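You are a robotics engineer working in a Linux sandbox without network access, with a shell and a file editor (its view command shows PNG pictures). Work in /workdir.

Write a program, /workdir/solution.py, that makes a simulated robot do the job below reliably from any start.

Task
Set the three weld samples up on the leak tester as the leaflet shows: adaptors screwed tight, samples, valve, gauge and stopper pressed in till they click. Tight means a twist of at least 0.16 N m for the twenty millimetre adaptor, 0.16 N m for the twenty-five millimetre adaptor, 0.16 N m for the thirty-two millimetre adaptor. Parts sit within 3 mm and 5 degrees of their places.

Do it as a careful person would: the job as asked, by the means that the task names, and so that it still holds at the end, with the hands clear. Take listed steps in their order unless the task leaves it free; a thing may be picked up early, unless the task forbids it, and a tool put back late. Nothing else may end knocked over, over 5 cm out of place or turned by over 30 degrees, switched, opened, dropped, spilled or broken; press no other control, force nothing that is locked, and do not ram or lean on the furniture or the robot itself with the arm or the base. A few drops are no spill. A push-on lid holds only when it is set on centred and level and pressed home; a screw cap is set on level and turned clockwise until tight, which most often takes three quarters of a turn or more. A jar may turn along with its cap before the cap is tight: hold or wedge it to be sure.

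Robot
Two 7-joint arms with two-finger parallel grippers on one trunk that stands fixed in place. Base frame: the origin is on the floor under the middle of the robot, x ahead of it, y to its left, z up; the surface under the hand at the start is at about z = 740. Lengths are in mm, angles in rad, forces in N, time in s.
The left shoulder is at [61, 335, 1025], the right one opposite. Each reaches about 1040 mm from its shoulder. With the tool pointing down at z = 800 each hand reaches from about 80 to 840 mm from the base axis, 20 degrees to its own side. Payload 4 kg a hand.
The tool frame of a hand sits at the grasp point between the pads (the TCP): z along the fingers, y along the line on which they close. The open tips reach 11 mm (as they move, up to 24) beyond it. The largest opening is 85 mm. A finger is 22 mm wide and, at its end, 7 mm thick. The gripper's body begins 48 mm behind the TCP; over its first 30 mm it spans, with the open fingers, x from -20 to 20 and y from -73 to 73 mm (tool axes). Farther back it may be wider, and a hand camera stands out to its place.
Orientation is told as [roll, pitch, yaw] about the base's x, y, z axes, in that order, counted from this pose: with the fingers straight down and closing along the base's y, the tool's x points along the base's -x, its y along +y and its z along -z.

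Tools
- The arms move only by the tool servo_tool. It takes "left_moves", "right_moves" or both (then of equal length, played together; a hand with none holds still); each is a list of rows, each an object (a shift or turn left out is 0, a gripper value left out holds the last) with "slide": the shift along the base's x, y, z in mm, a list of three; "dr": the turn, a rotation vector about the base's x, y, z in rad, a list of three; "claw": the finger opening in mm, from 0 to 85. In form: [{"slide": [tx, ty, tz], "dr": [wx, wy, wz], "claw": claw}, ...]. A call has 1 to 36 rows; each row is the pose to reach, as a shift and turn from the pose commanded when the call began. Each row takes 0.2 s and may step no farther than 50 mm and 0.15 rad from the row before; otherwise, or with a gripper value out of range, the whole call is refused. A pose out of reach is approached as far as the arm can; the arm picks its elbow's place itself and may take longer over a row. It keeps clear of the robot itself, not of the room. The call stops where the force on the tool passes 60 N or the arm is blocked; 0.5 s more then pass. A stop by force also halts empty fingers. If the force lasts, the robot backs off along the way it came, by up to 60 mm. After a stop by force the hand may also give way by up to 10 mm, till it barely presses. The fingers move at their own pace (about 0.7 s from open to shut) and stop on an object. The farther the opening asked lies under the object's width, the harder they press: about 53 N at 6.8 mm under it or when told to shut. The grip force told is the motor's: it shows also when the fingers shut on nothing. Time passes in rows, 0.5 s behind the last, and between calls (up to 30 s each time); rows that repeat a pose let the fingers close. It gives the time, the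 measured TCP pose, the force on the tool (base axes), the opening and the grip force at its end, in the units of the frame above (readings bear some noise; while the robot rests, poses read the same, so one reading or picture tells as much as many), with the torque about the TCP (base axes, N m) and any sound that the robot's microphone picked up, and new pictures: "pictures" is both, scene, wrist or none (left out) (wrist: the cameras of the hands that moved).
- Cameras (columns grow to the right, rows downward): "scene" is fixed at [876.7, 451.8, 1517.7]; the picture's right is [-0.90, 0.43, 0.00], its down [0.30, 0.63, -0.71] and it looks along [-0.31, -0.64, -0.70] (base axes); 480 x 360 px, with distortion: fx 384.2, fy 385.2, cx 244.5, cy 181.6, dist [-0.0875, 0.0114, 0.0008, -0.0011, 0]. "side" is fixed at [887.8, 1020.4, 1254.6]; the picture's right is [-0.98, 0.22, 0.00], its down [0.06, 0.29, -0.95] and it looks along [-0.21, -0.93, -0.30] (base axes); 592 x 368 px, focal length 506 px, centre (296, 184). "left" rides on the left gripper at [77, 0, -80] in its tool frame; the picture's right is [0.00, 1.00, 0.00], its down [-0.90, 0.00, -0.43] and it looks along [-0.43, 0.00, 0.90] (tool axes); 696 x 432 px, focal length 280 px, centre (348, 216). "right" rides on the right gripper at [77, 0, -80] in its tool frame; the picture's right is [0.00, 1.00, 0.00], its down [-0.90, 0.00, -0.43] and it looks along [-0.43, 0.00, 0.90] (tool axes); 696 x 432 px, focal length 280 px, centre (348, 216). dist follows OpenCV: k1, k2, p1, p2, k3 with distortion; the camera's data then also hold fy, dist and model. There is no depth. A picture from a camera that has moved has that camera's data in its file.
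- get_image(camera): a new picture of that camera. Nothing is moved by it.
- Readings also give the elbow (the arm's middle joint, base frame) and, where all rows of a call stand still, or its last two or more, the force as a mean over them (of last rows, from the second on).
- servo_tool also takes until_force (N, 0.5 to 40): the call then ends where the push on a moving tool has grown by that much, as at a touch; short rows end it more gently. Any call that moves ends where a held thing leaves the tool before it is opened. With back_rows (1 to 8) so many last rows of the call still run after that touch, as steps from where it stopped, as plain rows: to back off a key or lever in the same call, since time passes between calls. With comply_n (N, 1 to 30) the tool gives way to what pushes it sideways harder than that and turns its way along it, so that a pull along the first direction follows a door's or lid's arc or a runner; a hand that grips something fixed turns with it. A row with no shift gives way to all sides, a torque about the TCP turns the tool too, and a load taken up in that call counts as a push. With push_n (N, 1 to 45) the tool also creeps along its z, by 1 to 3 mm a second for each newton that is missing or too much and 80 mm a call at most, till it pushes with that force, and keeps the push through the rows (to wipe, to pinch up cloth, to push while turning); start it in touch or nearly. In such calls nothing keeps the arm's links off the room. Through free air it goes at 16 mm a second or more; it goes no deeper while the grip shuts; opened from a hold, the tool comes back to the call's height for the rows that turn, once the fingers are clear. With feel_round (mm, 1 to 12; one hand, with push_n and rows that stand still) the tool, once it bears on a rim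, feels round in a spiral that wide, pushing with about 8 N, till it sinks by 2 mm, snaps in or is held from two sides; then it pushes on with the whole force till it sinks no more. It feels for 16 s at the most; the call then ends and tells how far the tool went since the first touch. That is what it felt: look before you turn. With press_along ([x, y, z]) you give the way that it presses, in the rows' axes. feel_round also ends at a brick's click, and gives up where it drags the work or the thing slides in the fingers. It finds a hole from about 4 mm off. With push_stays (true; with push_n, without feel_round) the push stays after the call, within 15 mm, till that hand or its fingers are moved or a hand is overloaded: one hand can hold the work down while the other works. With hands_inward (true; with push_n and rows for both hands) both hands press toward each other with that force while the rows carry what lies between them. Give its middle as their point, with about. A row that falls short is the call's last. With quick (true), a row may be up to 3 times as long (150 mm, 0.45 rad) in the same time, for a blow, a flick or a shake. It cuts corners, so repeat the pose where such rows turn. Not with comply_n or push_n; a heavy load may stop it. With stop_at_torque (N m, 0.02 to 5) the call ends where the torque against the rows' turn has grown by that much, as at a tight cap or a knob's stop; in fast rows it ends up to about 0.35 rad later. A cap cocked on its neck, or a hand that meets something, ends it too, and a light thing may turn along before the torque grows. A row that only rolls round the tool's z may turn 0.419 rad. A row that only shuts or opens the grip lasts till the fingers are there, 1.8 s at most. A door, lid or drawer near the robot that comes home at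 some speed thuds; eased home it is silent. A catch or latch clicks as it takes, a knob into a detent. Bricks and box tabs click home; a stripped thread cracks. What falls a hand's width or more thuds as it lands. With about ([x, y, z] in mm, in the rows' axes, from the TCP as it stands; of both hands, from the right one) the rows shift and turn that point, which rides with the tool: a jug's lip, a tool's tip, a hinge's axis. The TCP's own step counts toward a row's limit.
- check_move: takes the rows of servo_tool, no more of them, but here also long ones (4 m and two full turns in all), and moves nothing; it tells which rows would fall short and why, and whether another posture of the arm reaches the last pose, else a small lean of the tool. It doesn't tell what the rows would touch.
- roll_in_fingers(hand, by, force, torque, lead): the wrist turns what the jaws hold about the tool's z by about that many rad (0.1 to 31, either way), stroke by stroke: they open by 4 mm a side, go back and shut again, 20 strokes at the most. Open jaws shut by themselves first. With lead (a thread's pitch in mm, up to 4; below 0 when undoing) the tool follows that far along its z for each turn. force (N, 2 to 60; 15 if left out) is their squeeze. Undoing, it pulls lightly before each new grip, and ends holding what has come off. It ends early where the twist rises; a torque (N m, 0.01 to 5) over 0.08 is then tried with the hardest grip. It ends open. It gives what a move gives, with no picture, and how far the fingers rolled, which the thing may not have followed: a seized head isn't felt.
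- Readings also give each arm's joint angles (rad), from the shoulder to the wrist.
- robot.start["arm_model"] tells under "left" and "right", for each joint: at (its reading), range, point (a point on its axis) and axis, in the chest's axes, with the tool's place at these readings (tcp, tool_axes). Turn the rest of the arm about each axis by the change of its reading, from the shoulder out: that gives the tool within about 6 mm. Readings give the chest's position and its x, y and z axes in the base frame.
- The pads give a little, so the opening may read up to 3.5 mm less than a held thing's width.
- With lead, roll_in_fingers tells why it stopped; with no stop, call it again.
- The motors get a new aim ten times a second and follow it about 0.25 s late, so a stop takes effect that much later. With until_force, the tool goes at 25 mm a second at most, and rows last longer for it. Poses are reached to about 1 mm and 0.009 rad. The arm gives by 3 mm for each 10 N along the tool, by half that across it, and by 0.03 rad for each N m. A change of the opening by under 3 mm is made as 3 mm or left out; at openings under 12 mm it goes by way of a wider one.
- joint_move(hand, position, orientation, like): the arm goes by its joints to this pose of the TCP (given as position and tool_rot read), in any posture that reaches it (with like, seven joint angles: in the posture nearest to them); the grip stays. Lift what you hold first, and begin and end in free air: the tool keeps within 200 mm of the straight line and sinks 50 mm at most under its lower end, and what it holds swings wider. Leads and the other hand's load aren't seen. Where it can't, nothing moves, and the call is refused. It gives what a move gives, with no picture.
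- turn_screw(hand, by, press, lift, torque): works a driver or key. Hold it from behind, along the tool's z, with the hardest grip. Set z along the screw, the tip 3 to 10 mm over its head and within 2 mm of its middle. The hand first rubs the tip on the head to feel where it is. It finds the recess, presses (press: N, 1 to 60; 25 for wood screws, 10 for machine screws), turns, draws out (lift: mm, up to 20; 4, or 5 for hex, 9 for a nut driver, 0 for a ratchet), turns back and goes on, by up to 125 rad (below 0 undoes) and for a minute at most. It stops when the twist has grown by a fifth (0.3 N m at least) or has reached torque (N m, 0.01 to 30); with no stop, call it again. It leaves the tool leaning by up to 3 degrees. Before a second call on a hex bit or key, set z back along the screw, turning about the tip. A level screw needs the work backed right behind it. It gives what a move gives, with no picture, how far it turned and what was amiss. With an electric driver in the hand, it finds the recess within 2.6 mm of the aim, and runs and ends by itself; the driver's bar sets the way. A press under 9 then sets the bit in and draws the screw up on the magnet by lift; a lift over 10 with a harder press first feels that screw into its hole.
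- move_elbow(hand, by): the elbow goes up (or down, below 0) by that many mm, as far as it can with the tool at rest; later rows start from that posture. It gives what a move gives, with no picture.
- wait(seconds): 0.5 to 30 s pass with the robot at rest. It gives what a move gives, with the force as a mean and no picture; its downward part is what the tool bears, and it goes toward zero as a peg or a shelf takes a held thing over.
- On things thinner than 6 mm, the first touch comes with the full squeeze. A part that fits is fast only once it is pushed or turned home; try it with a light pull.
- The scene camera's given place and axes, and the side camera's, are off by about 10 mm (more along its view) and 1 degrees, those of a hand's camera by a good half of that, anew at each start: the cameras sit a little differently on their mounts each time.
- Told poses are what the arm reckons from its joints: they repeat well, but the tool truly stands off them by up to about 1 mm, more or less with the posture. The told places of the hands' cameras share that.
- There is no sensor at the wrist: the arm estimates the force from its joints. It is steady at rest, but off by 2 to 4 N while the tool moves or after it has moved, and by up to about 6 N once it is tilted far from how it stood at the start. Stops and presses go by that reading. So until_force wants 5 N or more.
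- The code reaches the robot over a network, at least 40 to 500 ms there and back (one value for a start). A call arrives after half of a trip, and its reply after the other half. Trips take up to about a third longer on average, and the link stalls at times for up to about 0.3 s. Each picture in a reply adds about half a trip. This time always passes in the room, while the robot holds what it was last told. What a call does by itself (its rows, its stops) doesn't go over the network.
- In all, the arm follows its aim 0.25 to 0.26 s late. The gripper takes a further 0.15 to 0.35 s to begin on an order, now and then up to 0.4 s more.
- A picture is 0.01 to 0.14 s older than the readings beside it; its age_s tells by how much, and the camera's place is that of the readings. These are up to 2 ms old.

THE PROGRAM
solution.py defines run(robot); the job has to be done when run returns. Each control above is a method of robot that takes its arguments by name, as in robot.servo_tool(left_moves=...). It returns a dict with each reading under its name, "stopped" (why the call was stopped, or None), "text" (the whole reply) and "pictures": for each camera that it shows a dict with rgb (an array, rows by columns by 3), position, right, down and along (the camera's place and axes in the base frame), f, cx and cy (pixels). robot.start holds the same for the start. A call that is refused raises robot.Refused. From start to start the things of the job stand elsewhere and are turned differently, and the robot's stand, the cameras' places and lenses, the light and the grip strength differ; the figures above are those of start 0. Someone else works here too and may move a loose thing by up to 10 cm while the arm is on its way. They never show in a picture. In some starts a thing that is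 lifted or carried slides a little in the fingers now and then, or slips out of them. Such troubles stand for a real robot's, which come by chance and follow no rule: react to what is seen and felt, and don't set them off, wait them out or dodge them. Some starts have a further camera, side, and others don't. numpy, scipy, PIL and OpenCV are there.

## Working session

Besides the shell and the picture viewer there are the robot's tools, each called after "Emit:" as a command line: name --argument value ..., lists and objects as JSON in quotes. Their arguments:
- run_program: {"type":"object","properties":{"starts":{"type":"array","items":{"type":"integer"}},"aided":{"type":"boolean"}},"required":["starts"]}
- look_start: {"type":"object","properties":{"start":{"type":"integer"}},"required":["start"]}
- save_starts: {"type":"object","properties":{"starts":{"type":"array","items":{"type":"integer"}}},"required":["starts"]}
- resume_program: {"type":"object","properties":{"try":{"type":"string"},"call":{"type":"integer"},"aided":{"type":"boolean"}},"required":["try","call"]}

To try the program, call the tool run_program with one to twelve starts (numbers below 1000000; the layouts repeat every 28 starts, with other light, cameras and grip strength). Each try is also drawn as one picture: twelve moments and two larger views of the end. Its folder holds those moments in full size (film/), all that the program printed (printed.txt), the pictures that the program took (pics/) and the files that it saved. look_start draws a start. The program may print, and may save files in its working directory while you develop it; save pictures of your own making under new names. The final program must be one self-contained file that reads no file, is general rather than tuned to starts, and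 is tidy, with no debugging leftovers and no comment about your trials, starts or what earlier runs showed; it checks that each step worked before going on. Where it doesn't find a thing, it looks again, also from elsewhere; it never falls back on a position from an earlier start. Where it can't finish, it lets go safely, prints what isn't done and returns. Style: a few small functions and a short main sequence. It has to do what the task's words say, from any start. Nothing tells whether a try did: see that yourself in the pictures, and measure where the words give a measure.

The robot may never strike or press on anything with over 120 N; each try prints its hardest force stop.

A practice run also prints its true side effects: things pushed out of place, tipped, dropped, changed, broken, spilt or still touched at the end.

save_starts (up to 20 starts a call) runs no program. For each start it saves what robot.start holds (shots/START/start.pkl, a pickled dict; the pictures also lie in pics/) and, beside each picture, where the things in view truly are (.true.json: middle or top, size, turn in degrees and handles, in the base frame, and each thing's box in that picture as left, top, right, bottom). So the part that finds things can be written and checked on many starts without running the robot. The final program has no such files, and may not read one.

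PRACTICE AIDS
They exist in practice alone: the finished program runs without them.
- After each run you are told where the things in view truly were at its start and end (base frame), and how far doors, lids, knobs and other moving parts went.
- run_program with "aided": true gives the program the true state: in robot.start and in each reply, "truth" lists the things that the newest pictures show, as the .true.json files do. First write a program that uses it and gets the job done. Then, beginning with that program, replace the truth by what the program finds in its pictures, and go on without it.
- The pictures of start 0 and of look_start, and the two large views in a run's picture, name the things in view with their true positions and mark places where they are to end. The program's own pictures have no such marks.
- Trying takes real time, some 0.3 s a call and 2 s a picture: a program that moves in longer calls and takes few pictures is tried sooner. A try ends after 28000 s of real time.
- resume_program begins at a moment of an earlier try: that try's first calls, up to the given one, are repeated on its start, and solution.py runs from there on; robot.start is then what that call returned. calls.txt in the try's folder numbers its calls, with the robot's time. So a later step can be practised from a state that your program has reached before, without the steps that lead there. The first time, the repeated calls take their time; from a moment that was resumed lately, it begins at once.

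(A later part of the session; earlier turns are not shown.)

Emit:
run_program --starts '[3000,3002,3004,3006,3008,3010,3012,3014,3016,3018,3020,3022]'

```text
start 3000: the program ran to its end; ended at 1235 s after 439 calls; force stops 0; side effects: none; picture: runs/034_start3000/film.png
truly, at the start (base frame, mm): twenty millimetre adaptor middle [515.0, -76.0, 756.0], turned 105.0 degrees; twenty millimetre weld sample middle [580.0, 280.0, 753.0], turned 97.0 degrees; bleed valve middle [542.0, -220.0, 755.0], turned 95.0 degrees; twenty-five millimetre adaptor middle [696.0, -70.0, 756.0], turned 19.0 degrees; twenty-five millimetre weld sample middle [671.0, 59.0, 756.0], turned -97.0 degrees; pressure gauge middle [611.0, -207.0, 755.0], turned -122.0 degrees; thirty-two millimetre adaptor middle [476.0, 282.0, 756.0], turned 157.0 degrees; thirty-two millimetre weld sample middle [547.0, 47.0, 760.0], turned 56.0 degrees; blanking stopper middle [451.0, -244.0, 760.0], turned -158.0 degrees
truly, at the end (base frame, mm): twenty millimetre adaptor middle [620.0, 65.0, 790.0], turned -162.0 degrees; twenty millimetre weld sample middle [620.0, 65.0, 830.0], turned 112.0 degrees; bleed valve middle [620.0, 65.0, 889.0], turned -131.0 degrees; twenty-five millimetre adaptor middle [620.0, -25.0, 790.0], turned 60.0 degrees; twenty-five millimetre weld sample middle [620.0, -25.0, 836.0], turned -176.0 degrees; pressure gauge middle [620.0, -25.0, 913.0], turned -90.0 degrees; thirty-two millimetre adaptor middle [620.0, -115.0, 790.0], turned -143.0 degrees; thirty-two millimetre weld sample middle [620.0, -115.0, 833.0], turned -107.0 degrees; blanking stopper middle [620.0, -115.0, 887.0], turned -131.0 degrees; leaflet middle [837.0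, -11.0, 873.0], turned -89.0 degrees

start 3002: the program ran to its end; ended at 1109 s after 344 calls; force stops 0; side effects: none; picture: runs/034_start3002/film.png
truly, at the start (base frame, mm): twenty millimetre adaptor middle [386.0, 94.0, 756.0], turned -20.0 degrees; twenty millimetre weld sample middle [585.0, 43.0, 754.0], turned 82.0 degrees; bleed valve middle [343.0, -45.0, 755.0], turned 41.0 degrees; twenty-five millimetre adaptor middle [471.0, 26.0, 756.0], turned 96.0 degrees; twenty-five millimetre weld sample middle [576.0, 176.0, 756.0], turned 74.0 degrees; pressure gauge middle [429.0, -94.0, 755.0], turned -25.0 degrees; thirty-two millimetre adaptor middle [368.0, -181.0, 756.0], turned -94.0 degrees; thirty-two millimetre weld sample middle [611.0, 290.0, 760.0], turned -4.0 degrees; blanking stopper middle [597.0, -65.0, 760.0], turned 154.0 degrees; leaflet middle [740.0, -7.0, 873.0], turned -89.0 degrees
truly, at the end (base frame, mm): twenty millimetre adaptor middle [520.0, 65.0, 790.0], turned -97.0 degrees; twenty millimetre weld sample middle [520.0, 65.0, 830.0], turned 105.0 degrees; bleed valve middle [520.0, 65.0, 889.0], turned 91.0 degrees; twenty-five millimetre adaptor middle [520.0, -25.0, 790.0], turned 97.0 degrees; twenty-five millimetre weld sample middle [520.0, -25.0, 836.0], turned -64.0 degrees; pressure gauge middle [520.0, -25.0, 913.0], turned -90.0 degrees; thirty-two millimetre adaptor middle [520.0, -115.0, 790.0], turned -40.0 degrees; thirty-two millimetre weld sample middle [520.0, -115.0, 833.0], turned -75.0 degrees; blanking stopper middle [520.0, -115.0, 887.0], turned -33.0 degrees; leaflet middle [740.0, -7.0, 873.0], turned -89.0 degrees

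start 3004: the program ran to its end; ended at 1016 s after 331 calls; force stops 0; side effects: none; picture: runs/034_start3004/film.png
truly, at the start (base frame, mm): twenty millimetre adaptor middle [402.0, 65.0, 756.0], turned 138.0 degrees; twenty millimetre weld sample middle [517.0, 59.0, 754.0], turned 130.0 degrees; bleed valve middle [330.0, -23.0, 755.0], turned -37.0 degrees; twenty-five millimetre adaptor middle [565.0, 125.0, 756.0], turned -42.0 degrees; twenty-five millimetre weld sample middle [677.0, 198.0, 756.0], turned 84.0 degrees; pressure gauge middle [347.0, -130.0, 755.0], turned -93.0 degrees; thirty-two millimetre adaptor middle [537.0, 204.0, 756.0], turned 12.0 degrees; thirty-two millimetre weld sample middle [788.0, 105.0, 760.0], turned 96.0 degrees; blanking stopper middle [506.0, -257.0, 760.0], turned 120.0 degrees; leaflet middle [790.0, -118.0, 873.0], turned -135.0 degrees
truly, at the end (base frame, mm): twenty millimetre adaptor middle [697.0, 103.0, 790.0], turned -20.0 degrees; twenty millimetre weld sample middle [697.0, 103.0, 830.0], turned 100.0 degrees; bleed valve middle [697.0, 103.0, 889.0], turned 105.0 degrees; twenty-five millimetre adaptor middle [633.0, 39.0, 790.0], turned -106.0 degrees; twenty-five millimetre weld sample middle [633.0, 39.0, 836.0], turned -124.0 degrees; pressure gauge middle [633.0, 39.0, 913.0], turned -136.0 degrees; thirty-two millimetre adaptor middle [569.0, -25.0, 790.0], turned -84.0 degrees; thirty-two millimetre weld sample middle [569.0, -25.0, 833.0], turned -34.0 degrees; blanking stopper middle [569.0, -25.0, 887.0], turned 31.0 degrees; leaflet middle [790.0, -118.0, 873.0], turned -135.0 degrees

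start 3006: the program ran to its end; ended at 972 s after 352 calls; force stops 0; side effects: none; picture: runs/034_start3006/film.png
truly, at the start (base frame, mm): twenty millimetre adaptor middle [486.0, -149.0, 756.0], turned 93.0 degrees; twenty millimetre weld sample middle [282.0, 148.0, 753.0], turned 153.0 degrees; bleed valve middle [316.0, -27.0, 755.0], turned 178.0 degrees; twenty-five millimetre adaptor middle [354.0, -141.0, 756.0], turned 42.0 degrees; twenty-five millimetre weld sample middle [535.0, 147.0, 756.0], turned -160.0 degrees; pressure gauge middle [518.0, -289.0, 755.0], turned 36.0 degrees; thirty-two millimetre adaptor middle [407.0, 180.0, 756.0], turned 67.0 degrees; thirty-two millimetre weld sample middle [323.0, 370.0, 759.0], turned -113.0 degrees; blanking stopper middle [538.0, -68.0, 760.0], turned -59.0 degrees; leaflet middle [690.0, 44.0, 873.0], turned -90.0 degrees
truly, at the end (base frame, mm): twenty millimetre adaptor middle [470.0, 115.0, 790.0], turned 45.0 degrees; twenty millimetre weld sample middle [470.0, 115.0, 830.0], turned 88.0 degrees; bleed valve middle [470.0, 115.0, 889.0], turned 89.0 degrees; twenty-five millimetre adaptor middle [470.0, 25.0, 790.0], turned -155.0 degrees; twenty-five millimetre weld sample middle [470.0, 25.0, 836.0], turned 63.0 degrees; pressure gauge middle [470.0, 25.0, 913.0], turned -90.0 degrees; thirty-two millimetre adaptor middle [470.0, -65.0, 790.0], turned -100.0 degrees; thirty-two millimetre weld sample middle [470.0, -65.0, 833.0], turned -121.0 degrees; blanking stopper middle [470.0, -65.0, 887.0], turned 121.0 degrees; leaflet middle [690.0, 44.0, 873.0], turned -90.0 degrees

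start 3008: the program ran to its end; ended at 1350 s after 460 calls; force stops 0; side effects: none; picture: runs/034_start3008/film.png
truly, at the start (base frame, mm): twenty millimetre adaptor middle [595.0, 9.0, 756.0], turned 162.0 degrees; twenty millimetre weld sample middle [674.0, 158.0, 754.0], turned 156.0 degrees; bleed valve middle [466.0, -319.0, 755.0], turned -6.0 degrees; twenty-five millimetre adaptor middle [648.0, -184.0, 756.0], turned 160.0 degrees; twenty-five millimetre weld sample middle [632.0, 84.0, 756.0], turned 41.0 degrees; pressure gauge middle [545.0, -331.0, 755.0], turned -57.0 degrees; thirty-two millimetre adaptor middle [497.0, -103.0, 756.0], turned -48.0 degrees; thirty-two millimetre weld sample middle [806.0, 224.0, 759.0], turned -59.0 degrees; blanking stopper middle [359.0, -188.0, 760.0], turned 13.0 degrees; leaflet middle [825.0, -224.0, 873.0], turned -135.0 degrees
truly, at the end (base frame, mm): twenty millimetre adaptor middle [732.0, -4.0, 790.0], turned 74.0 degrees; twenty millimetre weld sample middle [732.0, -4.0, 830.0], turned 90.0 degrees; bleed valve middle [732.0, -4.0, 889.0], turned 150.0 degrees; twenty-five millimetre adaptor middle [668.0, -67.0, 790.0], turned -75.0 degrees; twenty-five millimetre weld sample middle [668.0, -67.0, 836.0], turned -93.0 degrees; pressure gauge middle [668.0, -67.0, 913.0], turned -135.0 degrees; thirty-two millimetre adaptor middle [605.0, -131.0, 790.0], turned 60.0 degrees; thirty-two millimetre weld sample middle [605.0, -131.0, 833.0], turned 160.0 degrees; blanking stopper middle [605.0, -131.0, 887.0], turned -145.0 degrees; leaflet middle [825.0, -224.0, 873.0], turned -135.0 degrees
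Setback at 189 s: the right hand fell short: stopped in row 4 (right hand): the held thing left the tool; the commanded pose is now the measured one
Setback at 375 s: the right hand fell short: stopped in row 4 (right hand): the held thing left the tool; the commanded pose is now the measured one

start 3010: the program ran to its end; ended at 963 s after 360 calls; force stops 0; side effects: none; picture: runs/034_start3010/film.png
truly, at the start (base frame, mm): twenty millimetre adaptor middle [262.0, 42.0, 756.0], turned -178.0 degrees; twenty millimetre weld sample middle [276.0, 599.0, 753.0], turned -159.0 degrees; bleed valve middle [238.0, 265.0, 755.0], turned 63.0 degrees; twenty-five millimetre adaptor middle [391.0, 706.0, 756.0], turned 96.0 degrees; twenty-five millimetre weld sample middle [297.0, 343.0, 756.0], turned 157.0 degrees; pressure gauge middle [373.0, 42.0, 755.0], turned -120.0 degrees; thirty-two millimetre adaptor middle [370.0, 542.0, 756.0], turned -61.0 degrees; thirty-two millimetre weld sample middle [487.0, 511.0, 760.0], turned -3.0 degrees; blanking stopper middle [295.0, 453.0, 760.0], turned 105.0 degrees; leaflet middle [644.0, 356.0, 873.0], turned -90.0 degrees
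truly, at the end (base frame, mm): twenty millimetre adaptor middle [420.0, 465.0, 790.0], turned 179.0 degrees; twenty millimetre weld sample middle [420.0, 465.0, 830.0], turned 94.0 degrees; bleed valve middle [420.0, 465.0, 889.0], turned 118.0 degrees; twenty-five millimetre adaptor middle [420.0, 375.0, 790.0], turned 138.0 degrees; twenty-five millimetre weld sample middle [420.0, 375.0, 836.0], turned 117.0 degrees; pressure gauge middle [420.0, 375.0, 913.0], turned -90.0 degrees; thirty-two millimetre adaptor middle [420.0, 285.0, 790.0], turned -63.0 degrees; thirty-two millimetre weld sample middle [420.0, 285.0, 833.0], turned -131.0 degrees; blanking stopper middle [420.0, 285.0, 887.0], turned -63.0 degrees; leaflet middle [644.0, 356.0, 873.0], turned -90.0 degrees

start 3012: the program ran to its end; ended at 1144 s after 400 calls; force stops 0; side effects: none; picture: runs/034_start3012/film.png
truly, at the start (base frame, mm): twenty millimetre adaptor middle [587.0, 217.0, 756.0], turned -87.0 degrees; twenty millimetre weld sample middle [444.0, 654.0, 753.0], turned 60.0 degrees; bleed valve middle [351.0, 184.0, 755.0], turned -113.0 degrees; twenty-five millimetre adaptor middle [430.0, 163.0, 756.0], turned 175.0 degrees; twenty-five millimetre weld sample middle [334.0, 444.0, 756.0], turned -117.0 degrees; pressure gauge middle [560.0, 19.0, 755.0], turned -101.0 degrees; thirty-two millimetre adaptor middle [442.0, 391.0, 756.0], turned 108.0 degrees; thirty-two millimetre weld sample middle [499.0, 513.0, 760.0], turned 95.0 degrees; blanking stopper middle [384.0, 2.0, 760.0], turned -40.0 degrees
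truly, at the end (base frame, mm): twenty millimetre adaptor middle [520.0, 415.0, 790.0], turned -39.0 degrees; twenty millimetre weld sample middle [520.0, 415.0, 830.0], turned 132.0 degrees; bleed valve middle [520.0, 415.0, 890.0], turned 105.0 degrees; twenty-five millimetre adaptor middle [520.0, 325.0, 790.0], turned 171.0 degrees; twenty-five millimetre weld sample middle [520.0, 325.0, 836.0], turned 94.0 degrees; pressure gauge middle [520.0, 325.0, 913.0], turned -90.0 degrees; thirty-two millimetre adaptor middle [520.0, 235.0, 790.0], turned -31.0 degrees; thirty-two millimetre weld sample middle [520.0, 235.0, 833.0], turned -133.0 degrees; blanking stopper middle [520.0, 235.0, 887.0], turned -166.0 degrees; leaflet middle [739.0, 314.0, 873.0], turned -89.0 degrees
Setback at 800 s: the gauge doesn't go in

start 3014: the program ran to its end; ended at 1479 s after 517 calls; force stops 0; side effects: none; picture: runs/034_start3014/film.png
truly, at the start (base frame, mm): twenty millimetre adaptor middle [594.0, 50.0, 756.0], turned 95.0 degrees; twenty millimetre weld sample middle [804.0, 29.0, 754.0], turned -149.0 degrees; bleed valve middle [481.0, -230.0, 755.0], turned -65.0 degrees; twenty-five millimetre adaptor middle [767.0, -9.0, 756.0], turned 66.0 degrees; twenty-five millimetre weld sample middle [687.0, 139.0, 756.0], turned 105.0 degrees; pressure gauge middle [483.0, 4.0, 755.0], turned 20.0 degrees; thirty-two millimetre adaptor middle [602.0, 191.0, 756.0], turned -66.0 degrees; thirty-two millimetre weld sample middle [720.0, 299.0, 759.0], turned 33.0 degrees; blanking stopper middle [617.0, -117.0, 760.0], turned 104.0 degrees; leaflet middle [825.0, -153.0, 873.0], turned -135.0 degrees
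truly, at the end (base frame, mm): twenty millimetre adaptor middle [732.0, 67.0, 790.0], turned 115.0 degrees; twenty millimetre weld sample middle [732.0, 67.0, 830.0], turned 0.0 degrees; bleed valve middle [732.0, 67.0, 889.0], turned 101.0 degrees; twenty-five millimetre adaptor middle [668.0, 3.0, 790.0], turned 57.0 degrees; twenty-five millimetre weld sample middle [668.0, 3.0, 836.0], turned 80.0 degrees; pressure gauge middle [668.0, 3.0, 913.0], turned -135.0 degrees; thirty-two millimetre adaptor middle [605.0, -60.0, 790.0], turned -58.0 degrees; thirty-two millimetre weld sample middle [605.0, -60.0, 833.0], turned -137.0 degrees; blanking stopper middle [605.0, -60.0, 887.0], turned 7.0 degrees; leaflet middle [825.0, -153.0, 873.0], turned -135.0 degrees
Setback at 928 s: the gauge doesn't go in
Setback at 1017 s: the left hand fell short: stopped in row 4 (left hand): the held thing left the tool; the commanded pose is now the measured one

start 3016: the program ran to its end; ended at 1466 s after 530 calls; force stops 0; side effects: none; picture: runs/034_start3016/film.png
truly, at the start (base frame, mm): twenty millimetre adaptor middle [348.0, -297.0, 756.0], turned -54.0 degrees; twenty millimetre weld sample middle [422.0, 136.0, 754.0], turned -3.0 degrees; bleed valve middle [482.0, -331.0, 755.0], turned 104.0 degrees; twenty-five millimetre adaptor middle [457.0, -148.0, 756.0], turned 177.0 degrees; twenty-five millimetre weld sample middle [436.0, 318.0, 756.0], turned 76.0 degrees; pressure gauge middle [580.0, 38.0, 755.0], turned -18.0 degrees; thirty-two millimetre adaptor middle [598.0, -146.0, 756.0], turned 150.0 degrees; thirty-two millimetre weld sample middle [407.0, -67.0, 760.0], turned -74.0 degrees; blanking stopper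 middle [347.0, -222.0, 760.0], turned -4.0 degrees; leaflet middle [742.0, -25.0, 873.0], turned -90.0 degrees
truly, at the end (base frame, mm): twenty millimetre adaptor middle [520.0, 65.0, 790.0], turned -159.0 degrees; twenty millimetre weld sample middle [520.0, 65.0, 830.0], turned -12.0 degrees; bleed valve middle [520.0, 65.0, 889.0], turned 101.0 degrees; twenty-five millimetre adaptor middle [520.0, -25.0, 790.0], turned 105.0 degrees; twenty-five millimetre weld sample middle [520.0, -25.0, 836.0], turned -70.0 degrees; pressure gauge middle [520.0, -25.0, 913.0], turned -90.0 degrees; thirty-two millimetre adaptor middle [520.0, -115.0, 790.0], turned 76.0 degrees; thirty-two millimetre weld sample middle [520.0, -115.0, 833.0], turned -140.0 degrees; blanking stopper middle [520.0, -115.0, 887.0], turned 89.0 degrees; leaflet middle [742.0, -25.0, 873.0], turned -90.0 degrees
Setback at 21 s: the right hand can't look the table over
Setback at 101 s: the right hand fell short: stopped in row 4 (right hand): the held thing left the tool; the commanded pose is now the measured one
Setback at 588 s: the left hand fell short: stopped in row 6 (left hand): the held thing left the tool; the commanded pose is now the measured one
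Setback at 789 s: the 32 mm sample doesn't go in
Setback at 1154 s: the right hand fell short: stopped in row 8 (right hand): the held thing left the tool; the commanded pose is now the measured one
Setback at 1246 s: the valve doesn't go in

start 3018: the program ran to its end; ended at 1115 s after 395 calls; force stops 0; side effects: none; picture: runs/034_start3018/film.png
truly, at the start (base frame, mm): twenty millimetre adaptor middle [431.0, -157.0, 756.0], turned 47.0 degrees; twenty millimetre weld sample middle [772.0, -37.0, 754.0], turned 67.0 degrees; bleed valve middle [331.0, -253.0, 755.0], turned 174.0 degrees; twenty-five millimetre adaptor middle [530.0, -151.0, 756.0], turned 100.0 degrees; twenty-five millimetre weld sample middle [652.0, 41.0, 756.0], turned 118.0 degrees; pressure gauge middle [498.0, -265.0, 755.0], turned -161.0 degrees; thirty-two millimetre adaptor middle [544.0, -28.0, 756.0], turned -119.0 degrees; thirty-two millimetre weld sample middle [770.0, 147.0, 759.0], turned 154.0 degrees; blanking stopper middle [598.0, -449.0, 760.0], turned -128.0 degrees; leaflet middle [819.0, -285.0, 873.0], turned -139.0 degrees
truly, at the end (base frame, mm): twenty millimetre adaptor middle [696.0, -110.0, 790.0], turned -20.0 degrees; twenty millimetre weld sample middle [696.0, -110.0, 830.0], turned -111.0 degrees; bleed valve middle [697.0, -110.0, 889.0], turned 144.0 degrees; twenty-five millimetre adaptor middle [633.0, -173.0, 790.0], turned -8.0 degrees; twenty-five millimetre weld sample middle [633.0, -173.0, 836.0], turned 120.0 degrees; pressure gauge middle [633.0, -173.0, 913.0], turned -135.0 degrees; thirty-two millimetre adaptor middle [569.0, -237.0, 790.0], turned 18.0 degrees; thirty-two millimetre weld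 sample middle [569.0, -237.0, 833.0], turned -94.0 degrees; blanking stopper middle [569.0, -237.0, 887.0], turned -77.0 degrees; leaflet middle [819.0, -285.0, 873.0], turned -139.0 degrees

start 3020: the program ran to its end; ended at 1298 s after 450 calls; force stops 0; side effects: none; picture: runs/034_start3020/film.png
truly, at the start (base frame, mm): twenty millimetre adaptor middle [315.0, 328.0, 756.0], turned -60.0 degrees; twenty millimetre weld sample middle [411.0, 274.0, 754.0], turned -174.0 degrees; bleed valve middle [518.0, 443.0, 755.0], turned -99.0 degrees; twenty-five millimetre adaptor middle [619.0, 706.0, 756.0], turned 73.0 degrees; twenty-five millimetre weld sample middle [477.0, 708.0, 756.0], turned 103.0 degrees; pressure gauge middle [578.0, 97.0, 755.0], turned -147.0 degrees; thirty-two millimetre adaptor middle [359.0, 413.0, 756.0], turned -7.0 degrees; thirty-two millimetre weld sample middle [440.0, 567.0, 759.0], turned 99.0 degrees; blanking stopper middle [409.0, 58.0, 760.0], turned 172.0 degrees; leaflet middle [699.0, 401.0, 873.0], turned -90.0 degrees
truly, at the end (base frame, mm): twenty millimetre adaptor middle [470.0, 465.0, 790.0], turned -149.0 degrees; twenty millimetre weld sample middle [470.0, 465.0, 830.0], turned 80.0 degrees; bleed valve middle [470.0, 466.0, 890.0], turned -172.0 degrees; twenty-five millimetre adaptor middle [470.0, 375.0, 790.0], turned 47.0 degrees; twenty-five millimetre weld sample middle [470.0, 375.0, 836.0], turned -90.0 degrees; pressure gauge middle [470.0, 375.0, 913.0], turned -90.0 degrees; thirty-two millimetre adaptor middle [470.0, 285.0, 790.0], turned -138.0 degrees; thirty-two millimetre weld sample middle [470.0, 285.0, 833.0], turned -101.0 degrees; blanking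 stopper middle [470.0, 285.0, 887.0], turned 120.0 degrees; leaflet middle [699.0, 401.0, 873.0], turned -90.0 degrees
Setback at 86 s: the left hand fell short: stopped in row 4 (left hand): the held thing left the tool; the commanded pose is now the measured one
Setback at 270 s: the left hand fell short: stopped in row 5 (left hand): the held thing left the tool; the commanded pose is now the measured one

start 3022: the program ran to its end; ended at 1531 s after 533 calls; force stops 0; side effects: none; picture: runs/034_start3022/film.png
truly, at the start (base frame, mm): twenty millimetre adaptor middle [558.0, 66.0, 756.0], turned -49.0 degrees; twenty millimetre weld sample middle [671.0, 221.0, 754.0], turned 170.0 degrees; bleed valve middle [468.0, -58.0, 755.0], turned 57.0 degrees; twenty-five millimetre adaptor middle [410.0, 12.0, 756.0], turned 173.0 degrees; twenty-five millimetre weld sample middle [557.0, 162.0, 756.0], turned 97.0 degrees; pressure gauge middle [461.0, -235.0, 755.0], turned 21.0 degrees; thirty-two millimetre adaptor middle [461.0, 72.0, 756.0], turned -144.0 degrees; thirty-two millimetre weld sample middle [894.0, 227.0, 759.0], turned -12.0 degrees; blanking stopper middle [337.0, -118.0, 760.0], turned 145.0 degrees; leaflet middle [782.0, -83.0, 873.0], turned -137.0 degrees
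truly, at the end (base frame, mm): twenty millimetre adaptor middle [697.0, 102.0, 790.0], turned -94.0 degrees; twenty millimetre weld sample middle [697.0, 102.0, 830.0], turned 112.0 degrees; bleed valve middle [696.0, 102.0, 889.0], turned 116.0 degrees; twenty-five millimetre adaptor middle [633.0, 39.0, 790.0], turned 4.0 degrees; twenty-five millimetre weld sample middle [633.0, 39.0, 836.0], turned 79.0 degrees; pressure gauge middle [633.0, 39.0, 913.0], turned -135.0 degrees; thirty-two millimetre adaptor middle [569.0, -25.0, 790.0], turned -10.0 degrees; thirty-two millimetre weld sample middle [569.0, -25.0, 833.0], turned 176.0 degrees; blanking stopper middle [569.0, -25.0, 887.0], turned -34.0 degrees; leaflet middle [782.0, -83.0, 873.0], turned -137.0 degrees
Setback at 282 s: the left hand fell short: stopped in row 4 (left hand): the held thing left the tool; the commanded pose is now the measured one
Setback at 658 s: the left hand fell short: stopped in row 5 (left hand): the held thing left the tool; the commanded pose is now the measured one
Setback at 1211 s: the stopper isn't where it was
Setback at 1357 s: the stopper doesn't go in
```

```bash
cd /workdir/runs; ls 034_start3016; head -30 034_start3016/calls.txt | cut -c1-260; cat ../dev/fin.py ../dev/t49.py ../dev/clean_run.py
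```

```text
calls.txt
film
film.png
pics
printed.txt
solution.py
1 5.8 s servo_tool
2 9.7 s servo_tool
3 13.7 s servo_tool
4 15.6 s move_elbow
5 16.7 s move_elbow
6 17.8 s move_elbow
7 18.9 s move_elbow
8 20.0 s move_elbow
9 21.1 s move_elbow
10 24.3 s servo_tool
11 27.1 s servo_tool
12 29.4 s move_elbow
13 31.6 s servo_tool
14 32.4 s servo_tool
15 36.5 s servo_tool
16 37.3 s servo_tool
17 40.4 s servo_tool
18 41.1 s servo_tool
19 43.1 s move_elbow
20 46.6 s servo_tool
21 49.9 s servo_tool
22 53.2 s servo_tool
23 53.9 s servo_tool
24 57.6 s servo_tool
25 58.4 s servo_tool
26 62.5 s servo_tool
27 66.2 s servo_tool
28 70.0 s servo_tool
29 70.8 s servo_tool
30 90.2 s servo_tool
from data import *
import glob
for d in sorted(glob.glob('/workdir/runs/%s_start*'%sys.argv[1])):
    L=load(d+'/log.pkl'); last={}
    for n,kw,r in L:
        last.update(truth(r))
    print(d.split('/')[-1],' '.join('%s:%s/%d'%(k,last[k].get('tilt'),last[k]['centre'][2]) for k in sorted(last) if 'centre' in last[k]))
from data import *
for path in sorted(glob.glob('/workdir/runs/'+sys.argv[1]+'_*')):
    L=load(path+'/log.pkl'); out=path.split('/')[-1]
    lines=open(path+'/dev.txt').read().split('\n')
    tw=[l.split()[1:4] for l in lines if 'twist' in l]
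    out+=' twist '+' '.join('%.2f'%(float(b)-(float(a)+float(c))/2) for a,b,c in tw)
    t0=min([float(l.split()[0]) for l in lines if '_part' in l and 'adaptor' not in l]+[1e9])
    for key in ('a20','a25','a32'):
        y=[truth(r)[key]['yaw'] for n,kw,r in L if r['t']>t0 and key in truth(r)]
        if y: out+=f' {key} {y[0]-min(y):.0f}/{max(y)-y[0]:.0f}'
    heard={str(r.get('heard')) for n,kw,r in L}
    F=max(norm(r[h+'_force']) for n,kw,r in L for h in ('left','right'))
    print(out,heard,'Fmax %.0f'%F)
"""rebuild cell + views from the pictures of a clean run"""
from data import *
import json
from PIL import Image
def pics(run):
    out=[]
    for f in glob.glob(f'/workdir/runs/{run}/pics/*.json'):
        n,side=os.path.basename(f)[:-5].split('_')
        if int(n): out.append((int(n),side,f))
    return sorted(out)
def make(start):
    st=pickle.load(open(f'/workdir/shots/{start}/start.pkl','rb'))
    robot=Fake(st); cell=Cell(robot); cell.by=dict(zip(KEYS,cell.parts)); cell.key={p:k for k,p in cell.by.items()}
    return cell
def view(cell,side,f,gap=85):
    c=json.load(open(f)); c['rgb']=np.array(Image.open(f[:-4]+'png').convert('RGB'))
    arm=cell.arms[side=='right']; v=View(c); tool=v.told@inv(CAMERA)
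    r=dict(cell.link.reading,stopped=None,pictures={side:c}); r[side+'_position']=place_of(tool); r[side+'_finger_gap']=gap
    r[side+'_tool_rot']=Rotation.from_matrix((tool@spin(Y,PI))[:3,:3]).as_euler('xyz')
    cell.link.robot.next=r
    return cell.photo(arm)
def views(cell,run,lo,hi): return [view(cell,s,f) for n,s,f in pics(run) if lo<=n<=hi]
```

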